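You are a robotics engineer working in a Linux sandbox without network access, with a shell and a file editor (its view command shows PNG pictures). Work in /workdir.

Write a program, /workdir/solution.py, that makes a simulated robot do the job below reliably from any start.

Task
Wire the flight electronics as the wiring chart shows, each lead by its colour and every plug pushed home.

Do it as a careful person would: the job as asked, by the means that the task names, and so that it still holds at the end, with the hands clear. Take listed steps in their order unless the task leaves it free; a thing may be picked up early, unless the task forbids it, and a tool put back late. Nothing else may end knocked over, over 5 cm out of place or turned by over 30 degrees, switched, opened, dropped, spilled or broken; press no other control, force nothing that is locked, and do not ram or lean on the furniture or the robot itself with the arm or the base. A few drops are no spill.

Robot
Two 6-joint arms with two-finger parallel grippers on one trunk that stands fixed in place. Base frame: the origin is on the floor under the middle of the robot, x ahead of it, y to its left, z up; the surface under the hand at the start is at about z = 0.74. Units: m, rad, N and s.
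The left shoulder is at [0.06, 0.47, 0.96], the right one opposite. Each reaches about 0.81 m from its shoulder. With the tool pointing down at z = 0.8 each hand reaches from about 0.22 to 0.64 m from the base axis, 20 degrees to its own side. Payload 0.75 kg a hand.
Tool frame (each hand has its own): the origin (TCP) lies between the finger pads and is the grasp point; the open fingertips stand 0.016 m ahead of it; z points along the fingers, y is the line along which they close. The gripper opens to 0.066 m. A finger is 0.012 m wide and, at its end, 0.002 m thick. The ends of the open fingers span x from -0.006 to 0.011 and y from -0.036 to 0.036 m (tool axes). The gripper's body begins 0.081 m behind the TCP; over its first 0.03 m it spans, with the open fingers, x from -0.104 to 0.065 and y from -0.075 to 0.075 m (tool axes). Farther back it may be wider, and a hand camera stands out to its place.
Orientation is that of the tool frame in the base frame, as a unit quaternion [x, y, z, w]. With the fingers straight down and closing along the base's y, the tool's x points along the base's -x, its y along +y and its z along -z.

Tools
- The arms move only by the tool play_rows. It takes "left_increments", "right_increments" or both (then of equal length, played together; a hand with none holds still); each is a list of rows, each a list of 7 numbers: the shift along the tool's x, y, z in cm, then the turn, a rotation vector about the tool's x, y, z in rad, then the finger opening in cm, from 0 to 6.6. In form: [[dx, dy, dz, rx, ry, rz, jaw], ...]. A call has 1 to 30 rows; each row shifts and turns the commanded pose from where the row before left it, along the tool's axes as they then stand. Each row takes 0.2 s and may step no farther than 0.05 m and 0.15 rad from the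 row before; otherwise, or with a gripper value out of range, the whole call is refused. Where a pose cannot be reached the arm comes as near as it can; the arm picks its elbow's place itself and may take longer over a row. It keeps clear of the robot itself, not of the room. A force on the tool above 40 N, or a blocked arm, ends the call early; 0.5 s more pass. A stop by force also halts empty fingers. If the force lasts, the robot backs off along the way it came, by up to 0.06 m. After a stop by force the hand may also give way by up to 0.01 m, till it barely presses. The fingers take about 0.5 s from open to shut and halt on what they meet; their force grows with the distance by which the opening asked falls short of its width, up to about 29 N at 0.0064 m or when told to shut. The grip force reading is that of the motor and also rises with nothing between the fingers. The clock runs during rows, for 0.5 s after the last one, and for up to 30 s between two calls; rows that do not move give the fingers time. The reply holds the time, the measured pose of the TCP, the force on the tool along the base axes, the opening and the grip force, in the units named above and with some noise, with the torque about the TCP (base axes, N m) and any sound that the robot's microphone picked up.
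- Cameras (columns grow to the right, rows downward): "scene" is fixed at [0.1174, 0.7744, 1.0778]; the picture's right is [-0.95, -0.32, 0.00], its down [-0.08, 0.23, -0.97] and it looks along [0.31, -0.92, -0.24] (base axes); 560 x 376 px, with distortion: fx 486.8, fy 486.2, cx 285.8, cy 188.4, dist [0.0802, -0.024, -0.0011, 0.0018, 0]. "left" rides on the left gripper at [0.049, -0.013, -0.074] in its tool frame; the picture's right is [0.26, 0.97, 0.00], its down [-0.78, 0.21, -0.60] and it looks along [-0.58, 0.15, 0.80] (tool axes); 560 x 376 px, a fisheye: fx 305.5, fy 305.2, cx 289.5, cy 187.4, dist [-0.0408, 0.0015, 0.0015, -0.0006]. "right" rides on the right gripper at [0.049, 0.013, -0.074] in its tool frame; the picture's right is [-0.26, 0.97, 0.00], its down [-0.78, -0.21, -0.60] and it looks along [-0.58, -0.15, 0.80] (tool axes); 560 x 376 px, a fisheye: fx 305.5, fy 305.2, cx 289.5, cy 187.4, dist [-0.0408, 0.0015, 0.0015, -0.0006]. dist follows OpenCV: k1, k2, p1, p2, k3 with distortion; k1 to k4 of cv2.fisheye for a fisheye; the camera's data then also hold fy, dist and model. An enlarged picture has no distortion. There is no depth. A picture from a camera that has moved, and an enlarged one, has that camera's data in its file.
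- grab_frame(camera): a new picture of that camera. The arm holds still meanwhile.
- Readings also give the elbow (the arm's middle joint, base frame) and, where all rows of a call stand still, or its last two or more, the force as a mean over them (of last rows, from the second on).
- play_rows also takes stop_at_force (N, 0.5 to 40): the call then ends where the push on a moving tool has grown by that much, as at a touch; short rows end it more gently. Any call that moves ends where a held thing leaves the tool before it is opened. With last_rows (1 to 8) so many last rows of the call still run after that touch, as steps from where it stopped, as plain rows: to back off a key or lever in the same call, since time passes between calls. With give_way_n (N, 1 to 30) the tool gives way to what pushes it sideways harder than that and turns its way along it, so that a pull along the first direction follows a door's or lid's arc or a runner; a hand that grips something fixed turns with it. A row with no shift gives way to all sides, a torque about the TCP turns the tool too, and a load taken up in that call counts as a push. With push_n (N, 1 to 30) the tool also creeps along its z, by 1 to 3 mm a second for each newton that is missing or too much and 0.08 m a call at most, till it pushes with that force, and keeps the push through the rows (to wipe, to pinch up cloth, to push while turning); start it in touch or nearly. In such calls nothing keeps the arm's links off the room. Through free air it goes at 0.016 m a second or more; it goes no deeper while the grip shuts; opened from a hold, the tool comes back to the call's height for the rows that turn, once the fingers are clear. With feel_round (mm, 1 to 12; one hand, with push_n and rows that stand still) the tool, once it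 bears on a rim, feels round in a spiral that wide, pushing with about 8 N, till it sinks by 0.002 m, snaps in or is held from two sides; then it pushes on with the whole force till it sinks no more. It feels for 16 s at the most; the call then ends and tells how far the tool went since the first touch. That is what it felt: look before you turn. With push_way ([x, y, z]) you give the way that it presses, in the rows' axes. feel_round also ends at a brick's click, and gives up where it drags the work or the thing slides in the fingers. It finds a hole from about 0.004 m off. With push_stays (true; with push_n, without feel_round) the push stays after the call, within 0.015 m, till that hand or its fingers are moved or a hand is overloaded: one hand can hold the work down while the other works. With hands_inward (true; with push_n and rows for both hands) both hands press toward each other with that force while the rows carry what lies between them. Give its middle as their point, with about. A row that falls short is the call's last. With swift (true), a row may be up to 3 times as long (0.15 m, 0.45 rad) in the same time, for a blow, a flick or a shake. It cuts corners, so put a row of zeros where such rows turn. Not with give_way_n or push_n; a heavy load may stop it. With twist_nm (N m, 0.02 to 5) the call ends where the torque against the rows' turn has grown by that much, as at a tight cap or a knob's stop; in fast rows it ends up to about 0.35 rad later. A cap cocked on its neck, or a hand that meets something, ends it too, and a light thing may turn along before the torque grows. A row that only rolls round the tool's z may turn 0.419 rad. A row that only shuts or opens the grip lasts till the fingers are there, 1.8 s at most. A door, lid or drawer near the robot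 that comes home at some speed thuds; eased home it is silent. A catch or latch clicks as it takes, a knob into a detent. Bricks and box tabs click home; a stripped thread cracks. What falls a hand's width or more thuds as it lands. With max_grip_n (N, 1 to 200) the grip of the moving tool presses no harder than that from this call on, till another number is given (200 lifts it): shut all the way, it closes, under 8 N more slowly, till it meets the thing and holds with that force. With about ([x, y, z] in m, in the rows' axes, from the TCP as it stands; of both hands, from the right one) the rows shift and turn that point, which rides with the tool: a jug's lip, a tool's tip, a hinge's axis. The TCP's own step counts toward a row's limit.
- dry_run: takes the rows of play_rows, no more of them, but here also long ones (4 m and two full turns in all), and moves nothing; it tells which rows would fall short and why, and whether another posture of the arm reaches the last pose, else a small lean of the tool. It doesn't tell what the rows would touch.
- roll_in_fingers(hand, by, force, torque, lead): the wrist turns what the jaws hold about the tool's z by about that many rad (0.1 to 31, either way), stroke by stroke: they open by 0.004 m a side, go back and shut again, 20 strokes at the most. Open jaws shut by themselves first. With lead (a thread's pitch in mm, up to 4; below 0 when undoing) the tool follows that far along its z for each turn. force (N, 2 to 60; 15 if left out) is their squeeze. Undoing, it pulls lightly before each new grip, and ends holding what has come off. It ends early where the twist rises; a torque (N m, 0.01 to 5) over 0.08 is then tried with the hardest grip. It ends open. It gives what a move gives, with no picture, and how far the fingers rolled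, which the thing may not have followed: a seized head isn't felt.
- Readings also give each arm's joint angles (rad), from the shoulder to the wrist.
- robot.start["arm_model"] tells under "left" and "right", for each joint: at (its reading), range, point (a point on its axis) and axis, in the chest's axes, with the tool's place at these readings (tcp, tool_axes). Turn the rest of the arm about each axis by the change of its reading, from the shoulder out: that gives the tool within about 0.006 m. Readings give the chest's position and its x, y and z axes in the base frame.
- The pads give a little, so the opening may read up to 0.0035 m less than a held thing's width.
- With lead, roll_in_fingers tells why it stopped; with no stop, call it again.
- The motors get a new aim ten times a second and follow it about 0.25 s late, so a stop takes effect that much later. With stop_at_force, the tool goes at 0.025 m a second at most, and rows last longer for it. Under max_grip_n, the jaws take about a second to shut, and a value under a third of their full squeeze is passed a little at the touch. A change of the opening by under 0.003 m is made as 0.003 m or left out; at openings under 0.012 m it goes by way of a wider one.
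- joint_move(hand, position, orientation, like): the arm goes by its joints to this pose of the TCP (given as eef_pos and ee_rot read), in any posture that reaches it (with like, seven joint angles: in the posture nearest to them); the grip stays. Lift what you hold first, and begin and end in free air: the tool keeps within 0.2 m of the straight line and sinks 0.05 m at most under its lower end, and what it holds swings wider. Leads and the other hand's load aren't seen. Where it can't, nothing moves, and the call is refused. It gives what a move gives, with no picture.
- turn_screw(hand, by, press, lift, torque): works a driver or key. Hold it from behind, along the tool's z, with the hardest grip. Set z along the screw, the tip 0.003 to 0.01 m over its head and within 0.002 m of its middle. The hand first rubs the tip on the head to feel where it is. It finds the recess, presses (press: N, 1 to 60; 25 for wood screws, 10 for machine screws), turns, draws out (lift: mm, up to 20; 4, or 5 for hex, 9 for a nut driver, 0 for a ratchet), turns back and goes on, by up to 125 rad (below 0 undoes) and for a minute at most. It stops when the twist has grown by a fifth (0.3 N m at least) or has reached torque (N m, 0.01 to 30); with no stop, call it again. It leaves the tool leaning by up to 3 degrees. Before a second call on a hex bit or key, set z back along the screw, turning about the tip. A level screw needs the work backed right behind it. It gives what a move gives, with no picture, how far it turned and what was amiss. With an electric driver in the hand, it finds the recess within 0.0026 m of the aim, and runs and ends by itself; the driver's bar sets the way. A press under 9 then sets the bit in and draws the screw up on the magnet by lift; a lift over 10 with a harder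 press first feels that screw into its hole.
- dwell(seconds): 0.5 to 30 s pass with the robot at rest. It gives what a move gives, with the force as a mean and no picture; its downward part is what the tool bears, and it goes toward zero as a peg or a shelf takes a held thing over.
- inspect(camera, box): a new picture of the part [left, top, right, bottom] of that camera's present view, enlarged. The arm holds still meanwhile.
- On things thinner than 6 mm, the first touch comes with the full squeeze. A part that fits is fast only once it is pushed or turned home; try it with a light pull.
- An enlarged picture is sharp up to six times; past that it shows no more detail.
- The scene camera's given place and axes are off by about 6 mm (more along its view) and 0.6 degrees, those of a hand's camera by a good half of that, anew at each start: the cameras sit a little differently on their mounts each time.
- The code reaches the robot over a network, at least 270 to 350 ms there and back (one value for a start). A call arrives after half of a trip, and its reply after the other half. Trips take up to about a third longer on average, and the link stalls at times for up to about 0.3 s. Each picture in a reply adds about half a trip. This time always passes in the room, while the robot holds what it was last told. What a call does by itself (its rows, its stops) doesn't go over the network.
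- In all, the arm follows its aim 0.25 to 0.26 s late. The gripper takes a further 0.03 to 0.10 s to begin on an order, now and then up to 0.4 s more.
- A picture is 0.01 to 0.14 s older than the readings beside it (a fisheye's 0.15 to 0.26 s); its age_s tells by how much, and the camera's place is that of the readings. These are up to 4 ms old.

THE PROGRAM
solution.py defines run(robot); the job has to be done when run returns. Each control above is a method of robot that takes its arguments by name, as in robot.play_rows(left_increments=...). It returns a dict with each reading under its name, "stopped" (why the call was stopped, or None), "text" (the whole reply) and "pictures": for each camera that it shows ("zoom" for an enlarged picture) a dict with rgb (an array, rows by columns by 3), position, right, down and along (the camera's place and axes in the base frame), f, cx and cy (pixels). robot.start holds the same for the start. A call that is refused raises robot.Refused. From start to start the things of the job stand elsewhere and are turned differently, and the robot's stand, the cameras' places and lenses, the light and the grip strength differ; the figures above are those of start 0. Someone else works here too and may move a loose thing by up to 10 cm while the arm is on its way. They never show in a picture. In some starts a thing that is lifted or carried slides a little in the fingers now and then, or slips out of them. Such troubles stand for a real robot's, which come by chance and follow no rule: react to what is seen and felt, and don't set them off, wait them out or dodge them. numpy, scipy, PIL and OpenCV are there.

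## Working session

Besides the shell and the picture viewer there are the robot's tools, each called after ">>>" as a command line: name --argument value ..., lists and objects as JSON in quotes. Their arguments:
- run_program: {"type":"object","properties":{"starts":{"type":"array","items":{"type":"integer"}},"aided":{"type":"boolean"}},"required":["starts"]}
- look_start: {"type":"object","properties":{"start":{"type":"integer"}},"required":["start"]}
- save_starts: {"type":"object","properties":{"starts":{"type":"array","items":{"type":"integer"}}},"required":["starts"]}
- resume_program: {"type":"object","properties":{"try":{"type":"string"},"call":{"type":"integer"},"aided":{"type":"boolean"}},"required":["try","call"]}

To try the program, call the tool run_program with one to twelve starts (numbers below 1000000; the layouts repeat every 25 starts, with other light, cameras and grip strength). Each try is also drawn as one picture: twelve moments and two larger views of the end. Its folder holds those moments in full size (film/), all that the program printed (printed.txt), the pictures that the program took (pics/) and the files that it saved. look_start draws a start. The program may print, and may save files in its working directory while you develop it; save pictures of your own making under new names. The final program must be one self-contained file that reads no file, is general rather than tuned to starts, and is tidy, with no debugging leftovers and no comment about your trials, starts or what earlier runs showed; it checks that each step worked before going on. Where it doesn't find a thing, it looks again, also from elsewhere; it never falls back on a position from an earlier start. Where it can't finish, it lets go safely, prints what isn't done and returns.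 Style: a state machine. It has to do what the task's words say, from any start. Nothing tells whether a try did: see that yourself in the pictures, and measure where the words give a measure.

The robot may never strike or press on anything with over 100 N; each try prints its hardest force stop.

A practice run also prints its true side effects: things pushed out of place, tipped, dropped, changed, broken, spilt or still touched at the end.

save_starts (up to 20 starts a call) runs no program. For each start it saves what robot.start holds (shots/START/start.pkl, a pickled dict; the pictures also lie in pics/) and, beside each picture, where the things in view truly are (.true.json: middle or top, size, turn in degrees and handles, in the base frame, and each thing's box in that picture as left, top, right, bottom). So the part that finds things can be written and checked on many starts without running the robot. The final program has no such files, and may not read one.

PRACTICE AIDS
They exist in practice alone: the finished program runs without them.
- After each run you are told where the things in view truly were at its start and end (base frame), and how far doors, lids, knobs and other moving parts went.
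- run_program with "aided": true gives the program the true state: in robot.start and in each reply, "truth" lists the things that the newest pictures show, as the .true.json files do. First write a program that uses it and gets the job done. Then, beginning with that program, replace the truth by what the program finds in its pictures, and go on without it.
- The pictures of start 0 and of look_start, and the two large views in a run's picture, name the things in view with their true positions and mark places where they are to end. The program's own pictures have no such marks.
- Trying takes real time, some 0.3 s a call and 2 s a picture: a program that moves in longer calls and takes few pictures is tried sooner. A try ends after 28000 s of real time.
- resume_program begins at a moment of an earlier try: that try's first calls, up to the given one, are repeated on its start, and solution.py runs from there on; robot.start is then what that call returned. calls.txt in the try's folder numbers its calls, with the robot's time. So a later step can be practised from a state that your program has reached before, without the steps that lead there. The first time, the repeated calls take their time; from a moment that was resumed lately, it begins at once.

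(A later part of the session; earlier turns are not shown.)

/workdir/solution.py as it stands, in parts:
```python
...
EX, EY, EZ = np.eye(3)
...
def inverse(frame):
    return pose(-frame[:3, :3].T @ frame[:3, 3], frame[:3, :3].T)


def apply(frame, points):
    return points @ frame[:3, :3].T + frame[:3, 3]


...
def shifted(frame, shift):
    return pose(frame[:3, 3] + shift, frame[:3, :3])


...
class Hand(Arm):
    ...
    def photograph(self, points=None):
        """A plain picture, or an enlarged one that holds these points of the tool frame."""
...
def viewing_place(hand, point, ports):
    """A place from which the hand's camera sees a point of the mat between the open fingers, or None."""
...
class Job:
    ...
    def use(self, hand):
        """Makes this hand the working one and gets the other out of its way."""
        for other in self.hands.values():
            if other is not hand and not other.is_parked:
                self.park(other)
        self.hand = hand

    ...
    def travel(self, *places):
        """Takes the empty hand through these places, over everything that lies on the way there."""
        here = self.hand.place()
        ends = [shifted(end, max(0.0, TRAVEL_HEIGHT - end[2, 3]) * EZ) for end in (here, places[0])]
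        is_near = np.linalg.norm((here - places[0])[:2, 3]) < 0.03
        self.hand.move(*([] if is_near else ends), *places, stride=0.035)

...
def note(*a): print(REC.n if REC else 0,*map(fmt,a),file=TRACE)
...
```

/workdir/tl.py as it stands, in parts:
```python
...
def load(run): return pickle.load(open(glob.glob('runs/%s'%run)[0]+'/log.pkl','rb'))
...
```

View /workdir/tmp/a.png

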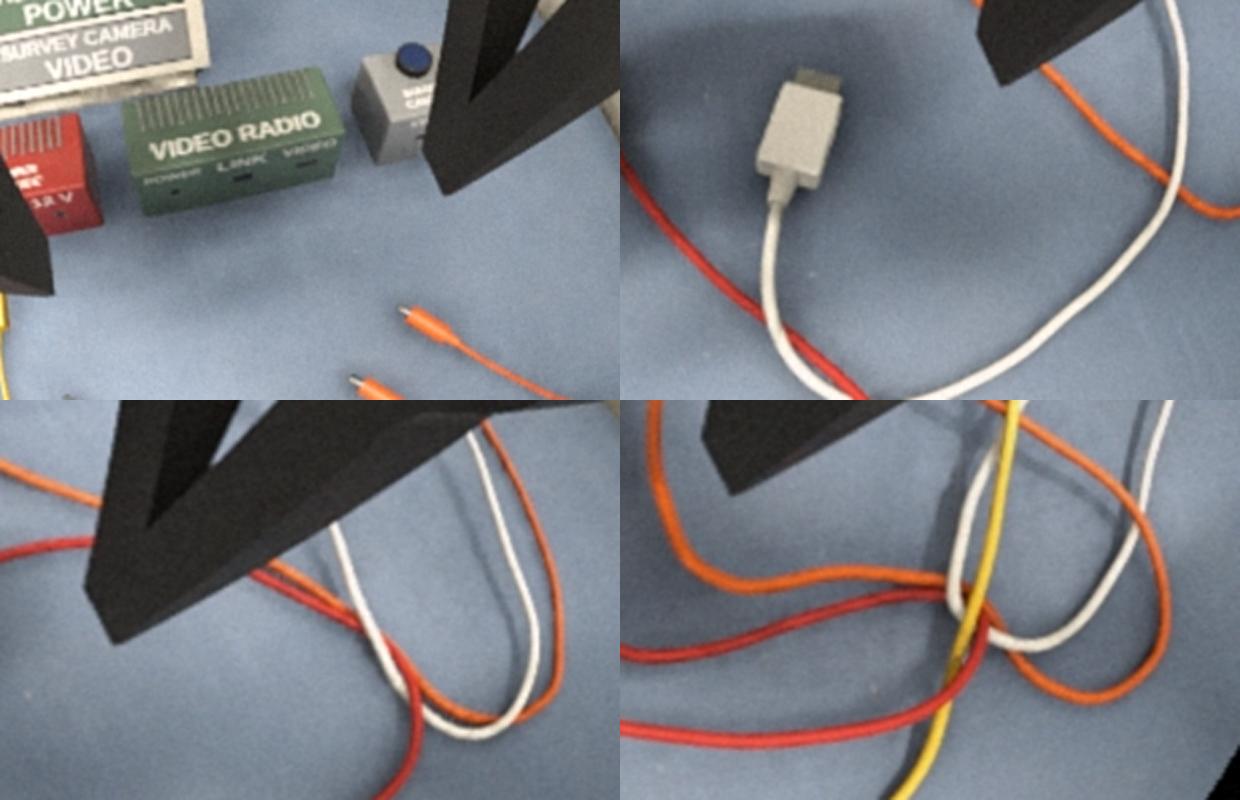

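```bash
cd /workdir && python3 - <<'E'
import json,glob,itertools,numpy as np,cv2
for k in range(25):
    T={}
    for f in glob.glob('shots/%d/pics/*.true.json'%k):
        for t in json.load(open(f))['things']:
            if t['name'].endswith('lead'): T[t['name'][0]]=t
    out=[]
    for a,b in itertools.combinations(T,2):
        A,B=[cv2.convexHull((np.array(T[c]['corners'])[:,:2]*1000).astype(np.float32)) for c in (a,b)]
        ar=cv2.intersectConvexConvex(A,B)[0]
        if ar>1: out.append('%s%s:%d'%(a,b,ar/100))
    print(k,' '.join(out),'|',' '.join('%s%d/%d'%(c,T[c]['top_z']*1000-740+.5,T[c]['centre'][2]*1000-740+.5) for c in T if T[c]['centre'][2]>0.7425 or T[c]['top_z']>0.7465))
E
```

```text
0  | 
1 rw:0 | g6/3 r6/3 y7/3
2 ry:30 | r6/3 y8/3
3 gb:26 | g6/3
4  | 
5  | 
6  | y7/2 o7/2
7 rw:29 | r7/4 w7/4
8  | r6/3 y7/3 o6/3 w6/3
9 gb:5 | b6/4
10 gb:14 ow:31 | g5/3 b5/3 o7/4 w5/3
11  | y7/2
12 gy:25 | g6/4 y6/3
13  | 
14 ow:15 | w11/6
15  | 
16 ry:1 | r7/3 y7/2
17 rw:9 | w6/4
18 ow:28 | o10/3
19 ow:9 | w5/3
20  | 
21 rw:4 | w6/4
22 gb:32 rw:1 | g5/3 r6/5 y7/2
23 rw:8 ow:2 | r6/3 w5/4
24  | 
```

```bash
cd /workdir && cp solution.py tmp/solution_027.py && cat >> solution.py <<'E'

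def choose(self):
    for y in (-0.4,-0.24,-0.06,0.04,0.17):
        point=np.array([-0.265,y,0]); hand=self.hands['right' if y<0 else 'left']
        place=viewing_place(hand,point,[])
        if place is None: continue
        place=shifted(place,0.03*EZ)
        self.use(hand); self.travel(place)
        p=hand.photograph(apply(inverse(hand.place()),point+np.array([[0,.12,0],[0,-.12,0],[0.08,0,0],[-0.08,0,0]])))
        note('LOOP',y)
    return self.finish
Job.choose=choose
import builtins
def print(*a,**k):
    if 'file' in k: builtins.print(*a,**k)
E
```

```text
(no output)
```

>>> run_program --starts '[1,7,2,10,22,12,18,23]'

```text
start 1: the program ran to its end; ended at 57 s after 30 calls; force stops 0; side effects: none; picture: runs/028_start1/film.png
truly, at the start (base frame, m): green lead middle [0.329, 0.026, 0.743]; green plug middle [0.454, 0.081, 0.745], turned -76.0 degrees; green plug middle [0.441, 0.023, 0.746], turned -69.0 degrees; blue lead middle [0.386, 0.228, 0.742]; blue plug middle [0.508, 0.244, 0.745], turned -96.0 degrees; blue plug middle [0.503, 0.188, 0.745], turned -96.0 degrees; red lead middle [0.381, -0.145, 0.743]; red plug middle [0.503, -0.153, 0.746], turned -108.0 degrees; red plug middle [0.486, -0.206, 0.746], turned -108.0 degrees; yellow lead middle [0.392, -0.042, 0.743]; yellow plug middle [0.512, -0.013, 0.746], turned -86.0 degrees; yellow plug middle [0.517, -0.067, 0.746], turned -91.0 degrees; orange lead middle [0.346, -0.382, 0.742]; orange plug middle [0.467, -0.36, 0.746], turned -93.0 degrees; orange plug middle [0.465, -0.416, 0.746], turned -93.0 degrees; white lead middle [0.283, -0.205, 0.742]
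truly, at the end (base frame, m): green lead middle [0.329, 0.026, 0.743]; green plug middle [0.454, 0.081, 0.745], turned -76.0 degrees; green plug middle [0.441, 0.023, 0.746], turned -69.0 degrees; blue lead middle [0.386, 0.228, 0.742]; blue plug middle [0.508, 0.244, 0.745], turned -96.0 degrees; blue plug middle [0.503, 0.188, 0.745], turned -96.0 degrees; red lead middle [0.381, -0.145, 0.743]; red plug middle [0.503, -0.153, 0.746], turned -108.0 degrees; red plug middle [0.486, -0.206, 0.746], turned -108.0 degrees; yellow lead middle [0.392, -0.042, 0.743]; yellow plug middle [0.512, -0.013, 0.746], turned -86.0 degrees; yellow plug middle [0.517, -0.067, 0.746], turned -91.0 degrees; orange lead middle [0.346, -0.382, 0.742]; orange plug middle [0.467, -0.36, 0.746], turned -93.0 degrees; orange plug middle [0.465, -0.416, 0.746], turned -93.0 degrees; white lead middle [0.283, -0.205, 0.742]

start 7: the program ran to its end; ended at 57 s after 30 calls; force stops 0; side effects: none; picture: runs/028_start7/film.png
truly, at the start (base frame, m): green lead middle [0.354, 0.087, 0.742]; green plug middle [0.477, 0.114, 0.745], turned -90.0 degrees; green plug middle [0.477, 0.058, 0.745], turned -90.0 degrees; blue lead middle [0.351, 0.255, 0.742]; blue plug middle [0.471, 0.226, 0.745], turned -117.0 degrees; blue plug middle [0.445, 0.176, 0.745], turned -117.0 degrees; red lead middle [0.304, -0.188, 0.744]; red plug middle [0.413, -0.127, 0.746], turned -73.0 degrees; red plug middle [0.427, -0.185, 0.746], turned -75.0 degrees; yellow lead middle [0.392, -0.109, 0.742]; yellow plug middle [0.514, -0.082, 0.746], turned -91.0 degrees; yellow plug middle [0.514, -0.138, 0.746], turned -90.0 degrees; orange lead middle [0.328, -0.459, 0.742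]; orange plug middle [0.405, -0.362, 0.746], turned -51.0 degrees; orange plug middle [0.439, -0.406, 0.746], turned -51.0 degrees; white lead middle [0.272, -0.206, 0.744]
truly, at the end (base frame, m): green lead middle [0.354, 0.087, 0.742]; green plug middle [0.477, 0.114, 0.745], turned -90.0 degrees; green plug middle [0.477, 0.058, 0.745], turned -90.0 degrees; blue lead middle [0.351, 0.255, 0.742]; blue plug middle [0.471, 0.226, 0.745], turned -117.0 degrees; blue plug middle [0.445, 0.176, 0.745], turned -117.0 degrees; red lead middle [0.304, -0.188, 0.744]; red plug middle [0.413, -0.127, 0.746], turned -73.0 degrees; red plug middle [0.427, -0.185, 0.746], turned -75.0 degrees; yellow lead middle [0.392, -0.109, 0.742]; yellow plug middle [0.514, -0.082, 0.746], turned -91.0 degrees; yellow plug middle [0.514, -0.138, 0.746], turned -90.0 degrees; orange lead middle [0.328, -0.459, 0.742]; orange plug middle [0.405, -0.362, 0.746], turned -51.0 degrees; orange plug middle [0.439, -0.406, 0.746], turned -51.0 degrees; white lead middle [0.272, -0.206, 0.744]

start 2: the program ran to its end; ended at 55 s after 30 calls; force stops 0; side effects: none; picture: runs/028_start2/film.png
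truly, at the start (base frame, m): green lead middle [0.362, 0.06, 0.742]; green plug middle [0.482, 0.097, 0.745], turned -86.0 degrees; green plug middle [0.486, 0.042, 0.745], turned -86.0 degrees; blue lead middle [0.393, 0.25, 0.742]; blue plug middle [0.517, 0.252, 0.745], turned -102.0 degrees; blue plug middle [0.505, 0.198, 0.745], turned -102.0 degrees; red lead middle [0.362, -0.121, 0.743]; red plug middle [0.48, -0.153, 0.746], turned -113.0 degrees; red plug middle [0.457, -0.202, 0.746], turned -115.0 degrees; yellow lead middle [0.342, -0.091, 0.743]; yellow plug middle [0.464, -0.057, 0.746], turned -87.0 degrees; yellow plug middle [0.465, -0.11, 0.747], turned -89.0 degrees; orange lead middle [0.296, -0.37, 0.742]; orange plug middle [0.419, -0.38, 0.746], turned -108.0 degrees; orange plug middle [0.402, -0.433, 0.746], turned -108.0 degrees; white lead middle [0.31, -0.293, 0.742]
truly, at the end (base frame, m): green lead middle [0.362, 0.06, 0.742]; green plug middle [0.482, 0.097, 0.745], turned -86.0 degrees; green plug middle [0.486, 0.042, 0.745], turned -86.0 degrees; blue lead middle [0.393, 0.25, 0.742]; blue plug middle [0.517, 0.252, 0.745], turned -102.0 degrees; blue plug middle [0.505, 0.198, 0.745], turned -102.0 degrees; red lead middle [0.362, -0.121, 0.743]; red plug middle [0.48, -0.153, 0.746], turned -113.0 degrees; red plug middle [0.457, -0.202, 0.746], turned -115.0 degrees; yellow lead middle [0.342, -0.091, 0.743]; yellow plug middle [0.464, -0.057, 0.746], turned -87.0 degrees; yellow plug middle [0.465, -0.11, 0.747], turned -89.0 degrees; orange lead middle [0.296, -0.37, 0.742]; orange plug middle [0.419, -0.38, 0.746], turned -108.0 degrees; orange plug middle [0.402, -0.433, 0.746], turned -108.0 degrees; white lead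 middle [0.31, -0.293, 0.742]

start 10: the program ran to its end; ended at 54 s after 30 calls; force stops 0; side effects: none; picture: runs/028_start10/film.png
truly, at the start (base frame, m): green lead middle [0.276, 0.086, 0.743]; green plug middle [0.399, 0.057, 0.745], turned -117.0 degrees; green plug middle [0.373, 0.007, 0.745], turned -117.0 degrees; blue lead middle [0.284, 0.143, 0.743]; blue plug middle [0.385, 0.211, 0.745], turned -72.0 degrees; blue plug middle [0.407, 0.159, 0.745], turned -67.0 degrees; red lead middle [0.271, -0.193, 0.742]; red plug middle [0.366, -0.114, 0.746], turned -63.0 degrees; red plug middle [0.391, -0.163, 0.746], turned -63.0 degrees; yellow lead middle [0.343, -0.049, 0.742]; yellow plug middle [0.466, -0.026, 0.746], turned -92.0 degrees; yellow plug middle [0.464, -0.082, 0.746], turned -92.0 degrees; orange lead middle [0.265, -0.371, 0.744]; orange plug middle [0.386, -0.41, 0.746], turned -122.0 degrees; orange plug middle [0.351, -0.457, 0.746], turned -119.0 degrees; white lead middle [0.328, -0.387, 0.743]
truly, at the end (base frame, m): green lead middle [0.276, 0.086, 0.743]; green plug middle [0.399, 0.057, 0.745], turned -117.0 degrees; green plug middle [0.373, 0.007, 0.745], turned -117.0 degrees; blue lead middle [0.284, 0.143, 0.743]; blue plug middle [0.385, 0.211, 0.745], turned -72.0 degrees; blue plug middle [0.407, 0.159, 0.745], turned -67.0 degrees; red lead middle [0.271, -0.193, 0.742]; red plug middle [0.366, -0.114, 0.746], turned -63.0 degrees; red plug middle [0.391, -0.163, 0.746], turned -63.0 degrees; yellow lead middle [0.343, -0.049, 0.742]; yellow plug middle [0.466, -0.026, 0.746], turned -92.0 degrees; yellow plug middle [0.464, -0.082, 0.746], turned -92.0 degrees; orange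 lead middle [0.265, -0.371, 0.744]; orange plug middle [0.386, -0.41, 0.746], turned -122.0 degrees; orange plug middle [0.351, -0.457, 0.746], turned -119.0 degrees; white lead middle [0.328, -0.387, 0.743]

start 22: the program ran to its end; ended at 54 s after 30 calls; force stops 0; side effects: none; picture: runs/028_start22/film.png
truly, at the start (base frame, m): green lead middle [0.366, 0.078, 0.743]; green plug middle [0.489, 0.114, 0.745], turned -93.0 degrees; green plug middle [0.486, 0.059, 0.745], turned -93.0 degrees; blue lead middle [0.276, 0.07, 0.742]; blue plug middle [0.386, 0.126, 0.745], turned -76.0 degrees; blue plug middle [0.4, 0.072, 0.745], turned -76.0 degrees; red lead middle [0.367, -0.174, 0.745]; red plug middle [0.485, -0.177, 0.746], turned -101.0 degrees; red plug middle [0.482, -0.227, 0.746], turned -106.0 degrees; yellow lead middle [0.385, -0.102, 0.742]; yellow plug middle [0.503, -0.053, 0.746], turned -79.0 degrees; yellow plug middle [0.508, -0.108, 0.746], turned -83.0 degrees; orange lead middle [0.362, -0.404, 0.742]; orange plug middle [0.484, -0.421, 0.746], turned -111.0 degrees; orange plug middle [0.465, -0.473, 0.746], turned -111.0 degrees; white lead middle [0.394, -0.245, 0.742]
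truly, at the end (base frame, m): green lead middle [0.366, 0.078, 0.743]; green plug middle [0.489, 0.114, 0.745], turned -93.0 degrees; green plug middle [0.486, 0.059, 0.745], turned -93.0 degrees; blue lead middle [0.276, 0.07, 0.742]; blue plug middle [0.386, 0.126, 0.745], turned -76.0 degrees; blue plug middle [0.4, 0.072, 0.745], turned -76.0 degrees; red lead middle [0.367, -0.174, 0.745]; red plug middle [0.485, -0.177, 0.746], turned -101.0 degrees; red plug middle [0.482, -0.227, 0.746], turned -106.0 degrees; yellow lead middle [0.385, -0.102, 0.742]; yellow plug middle [0.503, -0.053, 0.746], turned -79.0 degrees; yellow plug middle [0.508, -0.108, 0.746], turned -83.0 degrees; orange lead middle [0.362, -0.404, 0.742]; orange plug middle [0.484, -0.421, 0.746], turned -111.0 degrees; orange plug middle [0.465, -0.473, 0.746], turned -111.0 degrees; white lead middle [0.394, -0.245, 0.742]

start 12: the program ran to its end; ended at 55 s after 30 calls; force stops 0; side effects: none; picture: runs/028_start12/film.png
truly, at the start (base frame, m): green lead middle [0.318, 0.007, 0.744]; green plug middle [0.407, 0.086, 0.745], turned -62.0 degrees; green plug middle [0.447, 0.04, 0.746], turned -67.0 degrees; blue lead middle [0.359, 0.189, 0.742]; blue plug middle [0.48, 0.214, 0.745], turned -91.0 degrees; blue plug middle [0.478, 0.158, 0.745], turned -91.0 degrees; red lead middle [0.311, -0.21, 0.742]; red plug middle [0.423, -0.158, 0.746], turned -78.0 degrees; red plug middle [0.434, -0.212, 0.746], turned -78.0 degrees; yellow lead middle [0.343, -0.022, 0.743]; yellow plug middle [0.468, -0.041, 0.746], turned -111.0 degrees; yellow plug middle [0.445, -0.092, 0.746], turned -112.0 degrees; orange lead middle [0.388, -0.422, 0.742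]; orange plug middle [0.511, -0.435, 0.746], turned -109.0 degrees; orange plug middle [0.493, -0.488, 0.746], turned -109.0 degrees; white lead middle [0.315, -0.312, 0.742]
truly, at the end (base frame, m): green lead middle [0.318, 0.007, 0.744]; green plug middle [0.407, 0.086, 0.745], turned -62.0 degrees; green plug middle [0.447, 0.04, 0.746], turned -67.0 degrees; blue lead middle [0.359, 0.189, 0.742]; blue plug middle [0.48, 0.214, 0.745], turned -91.0 degrees; blue plug middle [0.478, 0.158, 0.745], turned -91.0 degrees; red lead middle [0.311, -0.21, 0.742]; red plug middle [0.423, -0.158, 0.746], turned -78.0 degrees; red plug middle [0.434, -0.212, 0.746], turned -78.0 degrees; yellow lead middle [0.343, -0.022, 0.743]; yellow plug middle [0.468, -0.041, 0.746], turned -111.0 degrees; yellow plug middle [0.445, -0.092, 0.746], turned -112.0 degrees; orange lead middle [0.388, -0.422, 0.742]; orange plug middle [0.511, -0.435, 0.746], turned -109.0 degrees; orange plug middle [0.493, -0.488, 0.746], turned -109.0 degrees; white lead middle [0.315, -0.312, 0.742]

start 18: the program ran to its end; ended at 54 s after 30 calls; force stops 0; side effects: none; picture: runs/028_start18/film.png
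truly, at the start (base frame, m): green lead middle [0.388, 0.079, 0.742]; green plug middle [0.514, 0.077, 0.745], turned -104.0 degrees; green plug middle [0.501, 0.023, 0.745], turned -104.0 degrees; blue lead middle [0.392, 0.219, 0.742]; blue plug middle [0.515, 0.206, 0.745], turned -109.0 degrees; blue plug middle [0.496, 0.153, 0.745], turned -109.0 degrees; red lead middle [0.361, -0.172, 0.742]; red plug middle [0.485, -0.177, 0.746], turned -105.0 degrees; red plug middle [0.47, -0.231, 0.746], turned -105.0 degrees; yellow lead middle [0.376, -0.031, 0.742]; yellow plug middle [0.497, -0.064, 0.746], turned -118.0 degrees; yellow plug middle [0.47, -0.113, 0.746], turned -118.0 degrees; orange lead middle [0.265, -0.359, 0.743]; orange plug middle [0.383, -0.389, 0.749], turned -115.0 degrees; orange plug middle [0.368, -0.421, 0.746], turned -114.0 degrees; white lead middle [0.336, -0.367, 0.742]
truly, at the end (base frame, m): green lead middle [0.388, 0.079, 0.742]; green plug middle [0.514, 0.077, 0.745], turned -104.0 degrees; green plug middle [0.501, 0.023, 0.745], turned -104.0 degrees; blue lead middle [0.392, 0.219, 0.742]; blue plug middle [0.515, 0.206, 0.745], turned -109.0 degrees; blue plug middle [0.496, 0.153, 0.745], turned -109.0 degrees; red lead middle [0.361, -0.172, 0.742]; red plug middle [0.485, -0.177, 0.746], turned -105.0 degrees; red plug middle [0.47, -0.231, 0.746], turned -105.0 degrees; yellow lead middle [0.376, -0.031, 0.742]; yellow plug middle [0.497, -0.064, 0.746], turned -118.0 degrees; yellow plug middle [0.47, -0.113, 0.746], turned -118.0 degrees; orange lead middle [0.265, -0.359, 0.743]; orange plug middle [0.383, -0.389, 0.749], turned -115.0 degrees; orange plug middle [0.368, -0.421, 0.746], turned -114.0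 degrees; white lead middle [0.336, -0.367, 0.742]

start 23: the program ran to its end; ended at 57 s after 30 calls; force stops 0; side effects: none; picture: runs/028_start23/film.png
truly, at the start (base frame, m): green lead middle [0.342, 0.03, 0.742]; green plug middle [0.445, 0.103, 0.745], turned -67.0 degrees; green plug middle [0.466, 0.051, 0.745], turned -67.0 degrees; blue lead middle [0.341, 0.263, 0.742]; blue plug middle [0.456, 0.217, 0.745], turned -124.0 degrees; blue plug middle [0.424, 0.171, 0.745], turned -125.0 degrees; red lead middle [0.347, -0.241, 0.743]; red plug middle [0.46, -0.178, 0.746], turned -70.0 degrees; red plug middle [0.465, -0.235, 0.746], turned -76.0 degrees; yellow lead middle [0.357, -0.083, 0.742]; yellow plug middle [0.481, -0.067, 0.746], turned -96.0 degrees; yellow plug middle [0.476, -0.123, 0.746], turned -96.0 degrees; orange lead middle [0.293, -0.351, 0.742]; orange plug middle [0.411, -0.31, 0.746], turned -87.0 degrees; orange plug middle [0.415, -0.366, 0.746], turned -84.0 degrees; white lead middle [0.369, -0.295, 0.744]
truly, at the end (base frame, m): green lead middle [0.342, 0.03, 0.742]; green plug middle [0.445, 0.103, 0.745], turned -67.0 degrees; green plug middle [0.466, 0.051, 0.745], turned -67.0 degrees; blue lead middle [0.341, 0.263, 0.742]; blue plug middle [0.456, 0.217, 0.745], turned -124.0 degrees; blue plug middle [0.424, 0.171, 0.745], turned -125.0 degrees; red lead middle [0.347, -0.241, 0.743]; red plug middle [0.46, -0.178, 0.746], turned -70.0 degrees; red plug middle [0.465, -0.235, 0.746], turned -76.0 degrees; yellow lead middle [0.357, -0.083, 0.742]; yellow plug middle [0.481, -0.067, 0.746], turned -96.0 degrees; yellow plug middle [0.476, -0.123, 0.746], turned -96.0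 degrees; orange lead middle [0.293, -0.351, 0.742]; orange plug middle [0.411, -0.31, 0.746], turned -87.0 degrees; orange plug middle [0.415, -0.366, 0.746], turned -84.0 degrees; white lead middle [0.369, -0.295, 0.744]
```

```bash
cd /workdir && ./build.sh && diff solution.py tmp/solution_027.py && echo same; wc -l src/*.py; ls runs | tail -20; cat build.sh
```

```text
same
   174 src/a_geom.py
    67 src/b_words.py
   195 src/c_bench.py
   265 src/d_plug.py
   132 src/e_arm.py
   191 src/f_hand.py
   194 src/g_plan.py
   226 src/h_order.py
   661 src/j_job.py
  2105 total
026_start19
026_start2
026_start22
026_start24
027_start26
027_start30
027_start32
027_start35
027_start36
027_start40
027_start44
027_start47
028_start1
028_start10
028_start12
028_start18
028_start2
028_start22
028_start23
028_start7
#!/bin/bash
# build.sh -> lib.py + solution.py with dev wrapper;  build.sh final -> clean solution.py
cd /workdir
cat src/a_*.py src/[c-y]_*.py > tmp/body.py
cat src/[a-y]_*.py > lib.py; echo -e "\ndef note(*a): pass" >> lib.py; sed -n "/^def describe/,\$p" dev.py >> lib.py
if [ "$1" == final ]; then cat src/[a-y]_*.py | grep -v '^ *note(' > solution.py
else cat src/[a-y]_*.py dev.py > solution.py; fi
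python3 -m py_compile solution.py && rm -rf __pycache__
```

```bash
cd /workdir; grep LOOP runs/028_start7/trace.txt; cat showlog.py; cat src/h_order.py
```

```text
19 LOOP -0.4
21 LOOP -0.24
23 LOOP -0.06
26 LOOP 0.04
28 LOOP 0.17
import sys,pickle,cv2,numpy as np,glob
# showlog.py run cols size call...
run=glob.glob('runs/%s*'%sys.argv[1])[0]; cols,size=int(sys.argv[2]),int(sys.argv[3])
s,L=pickle.load(open(run+'/log.pkl','rb')); T=[]
for c in map(int,sys.argv[4:]):
    o=L[c-1][2]
    if not o.get('pictures'): print('no picture at',c); continue
    p=list(o['pictures'].values())[-1]; im=np.ascontiguousarray(p['rgb'][::-1,::-1,::-1]); f=size/im.shape[1]
    im=cv2.resize(im,None,fx=f,fy=f,interpolation=cv2.INTER_AREA if f<1 else cv2.INTER_CUBIC); cv2.putText(im,str(c),(3,16),0,0.6,(0,255,255),2); T.append(im)
rows=[]
for i in range(0,len(T),cols):
    r=T[i:i+cols]; c=np.zeros((max(t.shape[0] for t in r),size*cols,3),np.uint8)
    for j,t in enumerate(r): c[:t.shape[0],j*size:j*size+t.shape[1]]=t[:,:size]
    rows.append(c)
cv2.imwrite('tmp/a.png',np.vstack(rows))
# ---------------------------------------------------------------------------------------------
# Leads, and the order of work. The leads go in one by one. Plugs that a cord would be dragged over are first laid
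# in a row close before the units, between the sockets, where it passes behind them.
# ---------------------------------------------------------------------------------------------

# The wiring chart: each lead's two sockets, the left one first.
WIRING = {"green": ("RANGE FINDER DATA", "FLIGHT COMPUTER RANGE"),
          "blue": ("POSITIONING UNIT DATA", "FLIGHT COMPUTER GPS"),
          "red": ("FLIGHT COMPUTER POWER", "POWER MODULE 5 V"),
          "yellow": ("FLIGHT COMPUTER LINK", "VIDEO RADIO LINK"),
          "orange": ("POWER MODULE 12 V", "VIDEO RADIO POWER"),
          "white": ("VIDEO RADIO VIDEO", "SURVEY CAMERA VIDEO")}

EASY_REACH = 0.58      # so far from its shoulder a hand can take a plug that lies askew
TRIES_PER_LEAD = 16
SHIFTS_PER_LEAD = 4
FRONT_ROW = -0.035     # cords that come down from the sockets do not reach plugs that lie so close to the units
ACROSS = np.arange(MAT_ENDS[0] + 0.1, MAT_ENDS[1] - 0.06, 0.005)
SOCKET_GAP = 0.042     # wanted between a loose plug and one that is in
PLUG_GAP = 0.038       # wanted between two loose plugs
EASY_SPREAD = 0.17     # with a lead's plugs farther apart than this, the cord turns the loose one
WIDEST_SPREAD = 0.28   # and beyond this it drags it along
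TANGLE_COST = 3        # costs are counted in plugs laid aside

Loose = collections.namedtuple("Loose", "lead number x y port")


def is_in_sight(picture, plug):
    corners = apply(plug, np.array([[x, y, 0] for x in (0.004, -0.02, -0.044) for y in (-0.008, 0.008)]))
    pixels = picture.project(apply(inverse(picture.camera), corners))
    return picture.shows_freely(pixels[None]).all() and np.linalg.norm(corners[0] - picture.camera[:3, 3]) < 0.36


class Lead:
    """A lead: which of its sockets are filled, and where its loose plugs lie, the left one first."""

    def __init__(self, colour):
        self.colour, self.shape = colour, Shape(colour)
        self.ports = [PORTS[name] for name in WIRING[colour]]
        self.filled, self.loose = [], []
        self.last_place = (self.ports[0].place + self.ports[1].place) / 2 - 0.1 * EX
        self.tries = self.shifts = self.tippings = 0

    def has_lost_plug(self):
        return len(self.filled) + len(self.loose) < 2 and self.tries < TRIES_PER_LEAD

    def record(self, picture):
        """Brings the loose plugs up to date with a picture."""
        wanted = 2 - len(self.filled)
        found = spot_plugs(picture, self.shape, [-0.14, picture.camera[1, 3]], 0.2) if wanted else []
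        sure = [plug for score, plug in found if score > 0.8]
        unseen = [plug for plug in self.loose if not is_in_sight(picture, plug)]
        known = [middle_of(plug) for plug in self.loose] + [self.last_place]
        likely = [plug for score, plug in found if score <= 0.8 and is_in_sight(picture, plug)
                  and (score > 0.6 or np.linalg.norm((known - middle_of(plug))[:, :2], axis=1).min() < 0.03)]
        kept = []
        for plugs, apart in ((sure, 0.012), (unseen, 0.03), (likely, 0.025)):
            kept += [plug for plug in plugs if all(distance(plug, other) > apart for other in kept)]
        gone = [plug for plug in self.loose if all(distance(plug, other) > 0.03 for other in kept)]
        if gone or kept and not self.loose:
            self.last_place = middle_of((gone + kept)[0])
        self.loose = sorted(kept[:wanted], key=lambda plug: -middle_of(plug)[1])

    def nearest(self, plug):
        """The number of the loose plug that lies about where this one is, or None."""
        near = [k for k, other in enumerate(self.loose) if distance(plug, other) < 0.04]
        return min(near, key=lambda k: distance(plug, self.loose[k]), default=None)

    def loose_plugs(self):
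        """The loose plugs, each with the port that it can go to without passing the other."""
        ports = [port for port in self.ports if port not in self.filled]
        if len(self.loose) == 1:
            ports.sort(key=lambda port: abs(port.place[1] - self.loose[0][1, 3]))
        plugs = sorted(enumerate(self.loose), key=lambda entry: -middle_of(entry[1])[1])
        return [Loose(self, number, plug[0, 3], middle_of(plug)[1], port) for (number, plug), port in zip(plugs, ports)]


def crowding(gap, wanted):
    return np.clip((wanted - gap) / 0.01, 0, 3) ** 2


def passes(start, end, mark):
    return (start - mark) * (end - mark) < 0


def straining(lead, spread):
    """The cost of a loose plug's lying so far to the side of its lead's other end."""
    turning = (np.maximum(spread - EASY_SPREAD, 0) / 0.08) ** 2 / (1 + lead.shape.is_round)
    return spread + turning + (np.maximum(spread - WIDEST_SPREAD, 0) / 0.025) ** 2


def hooking(left, right, lefts, rights, lead):
    """The cost of a lead's going in while another's two plugs lie at these places.

    If only one of its sockets comes between them, the two cords may end up hooked together.
    """
    def enclosed(first, second):
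        return sum(sign * passes(first, second, port.place[1]) for sign, port in zip((1, -1), lead.ports))

    twist = 2 * enclosed(lefts, rights) - enclosed(left.port.place[1], right.port.place[1])
    return TANGLE_COST * (np.abs(twist) > 1) * (left.lead is right.lead is not lead)


def place_costs(plug, moves, filled):
    """What it costs if a loose plug stays as it lies (first entry) or is laid at each place of the front row.

    `moves` are the plugs of the lead that is to go in next, in their turn; `filled` are the ports in use by then.
    """
    ys = np.r_[plug.y, ACROSS]
    detour = np.abs(ys - plug.y) + np.abs(ys - plug.port.place[1]) - abs(plug.y - plug.port.place[1])
    costs = 1 + 2 * np.abs(ys - plug.y) + 3 * detour + 100 * (plug.lead.shifts >= SHIFTS_PER_LEAD)
    for port in plug.lead.ports:
        costs += 0.2 * np.minimum(crowding(np.abs(ys - port.place[1]), SOCKET_GAP), 1) * (port is not plug.port)
    for port in filled:
        is_on_the_way = plug in moves and passes(plug.y, plug.port.place[1], port.place[1])
        costs += crowding(np.abs(ys - port.place[1]), SOCKET_GAP)
        costs += TANGLE_COST * passes(plug.y, ys, port.place[1]) * (not is_on_the_way)
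    costs[0] = 0
    for move in itertools.takewhile(lambda move: move is not plug, moves):
        goal = move.port.place[1]
        costs += crowding(np.abs(ys - goal), SOCKET_GAP)
        costs[0] += TANGLE_COST * passes(move.y, goal, plug.y) * ramp(-plug.x, 0.06, 0.02)
        if (plug.y - move.y) * (plug.port.place[1] - goal) > 0:
            costs += (TANGLE_COST if plug in moves else 1) * passes(ys, plug.port.place[1], goal)
        if plug in moves:
            costs += straining(plug.lead, np.abs(ys - goal))
    return costs


def neighbour_costs(left, right, lead):
    """What each pair of places costs for two loose plugs side by side, where this lead is to go in next.

    Next to another lead's plug that stays far back there is only the cord, and that follows a shift only in part.
    """
    lefts, rights = np.r_[left.y, ACROSS][:, None], np.r_[right.y, ACROSS]
    gaps, present, is_pair = lefts - rights, left.y - right.y, left.lead is right.lead
    for beside, plug in () if is_pair else ((gaps[0], left), (gaps[:, 0], right)):
        far_back = max(PLUG_GAP, present + 0.012) + 0.7 * (beside - present)
        beside += (far_back - beside) * ramp(FRONT_ROW - plug.x, 0.07, 0.08)
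    costs = crowding(gaps, PLUG_GAP) + straining(left.lead, np.abs(gaps)) * is_pair
    costs[0, 0] = 0
    return costs + hooking(left, right, lefts, rights, lead)


def make_room(row, moves, filled):
    """The cheapest way to clear these moves, keeping the row's order: its cost, and the row as it then lies."""
    totals, trail = place_costs(row[0], moves, filled), []
    for left, right in zip(row, row[1:]):
        table = totals[:, None] + neighbour_costs(left, right, moves[0].lead)
        trail.append(table.argmin(axis=0))
        totals = table.min(axis=0) + place_costs(right, moves, filled)
    chosen = [totals.argmin()]
    for before in reversed(trail):
        chosen.insert(0, before[chosen[0]])
    row = [plug._replace(x=FRONT_ROW, y=ACROSS[k - 1]) if k else plug for plug, k in zip(row, chosen)]
    apart = [(left, right) for k, left in enumerate(row) for right in row[k + 2:]]
    return totals.min() + sum(hooking(left, right, left.y, right.y, moves[0].lead) for left, right in apart), row


def best_plan(row, filled):
    """The cheapest order of the leads, a half done one first: for each its moves, and the row that clears them."""
    leads = list(dict.fromkeys(plug.lead for plug in row))
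    plans = {frozenset(): (0, row, [])}
    for count in range(len(leads)):
        longer = {}
        for done, (cost, rest, steps) in plans.items():
            to_do = [lead for lead in leads if lead not in done]
            in_use = filled + [plug.port for plug in row if plug.lead in done]
            for lead in [lead for lead in to_do if lead.filled] or to_do:
                for moves in itertools.permutations(plug for plug in rest if plug.lead is lead):
                    more, cleared = make_room(rest, moves, in_use)
                    total, key = cost + more * (1 - 0.02 * count), done | {lead}
                    if key not in longer or total < longer[key][0]:
                        left = [plug for plug in cleared if plug.lead is not lead]
                        longer[key] = total, left, steps + [(moves, cleared)]
        plans = longer
    return plans[frozenset(leads)][2]


def next_step(leads, filled):
    """The plug to take next and the spot where it is to be laid aside, or None if it can go in."""
    row = [plug for lead in leads if lead.tries < TRIES_PER_LEAD for plug in lead.loose_plugs()]
    row.sort(key=lambda plug: -plug.y)
    if not row:
        return None, None
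    plan = best_plan(row, filled)
    note("order", describe(row, plan))
    moves, cleared = plan[0]
    bounds = [np.inf] + [plug.y for plug in row] + [-np.inf]
    shifts = [(min(bounds[k] - after.y, after.y - bounds[k + 2]), k) for k, after in enumerate(cleared)
              if after is not row[k]]
    if not shifts:
        return moves[0], None
    k = max(shifts)[1]
    return row[k], pose([FRONT_ROW, cleared[k].y, row[k].lead.shape.height / 2])


def free_spots(picture, leads, lead, number, port, wanted, shoulder, toll):
    """Poses on the mat for a loose plug, as (cost, pose), best first: clear of the others, and near the `wanted` one.

    With none wanted, they are on the way to its port and within easy reach from this shoulder, and each metre from
    where the plug lies costs `toll`.
    """
    here, goal = middle_of(lead.loose[number]), port.place[1]
    x, y = (grid.ravel() for grid in np.meshgrid(np.arange(FRONT_ROW, -0.2, -0.015), ACROSS))
    if wanted is None:
        costs = toll * np.hypot(x - here[0], y - here[1]) + np.abs(y - goal) + 3 * np.abs(x + 0.06)
        costs += 20 * np.maximum(np.hypot(x - shoulder[0], y - shoulder[1]) - EASY_REACH, 0)
    else:
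        costs = 100 * np.hypot(0.4 * (x - wanted[0, 3]), y - wanted[1, 3])
    for other in leads:
        ends = [(at_socket(used), SOCKET_GAP) for used in other.filled]
        ends += [(plug, PLUG_GAP) for k, plug in enumerate(other.loose) if other is not lead or k != number]
        for end, gap in ends:
            mark = middle_of(end)
            costs += 0.3 * crowding(np.abs(y - mark[1]), gap)
            costs += TANGLE_COST * passes(here[1], y, mark[1]) * (not passes(here[1], goal, mark[1]))
            costs += 100 * (other is lead) * np.maximum(np.hypot(x - mark[0], y - mark[1]) - WIDEST_SPREAD, 0)
    places = np.c_[x, y, np.full(len(x), lead.shape.height / 2)]
    if picture is not None:
        patch = np.array([[ahead, aside, -lead.shape.height / 2] for ahead in np.arange(-0.034, 0, 0.003)
                          for aside in np.arange(-0.018, 0.0181, 0.002)])
        costs += 10 * (clutter(picture, lead.colour, places[:, None] + patch)[0] > 0.55).mean(axis=1)
    return [(costs[k], pose(places[k])) for k in np.argsort(costs)[:400]]
```

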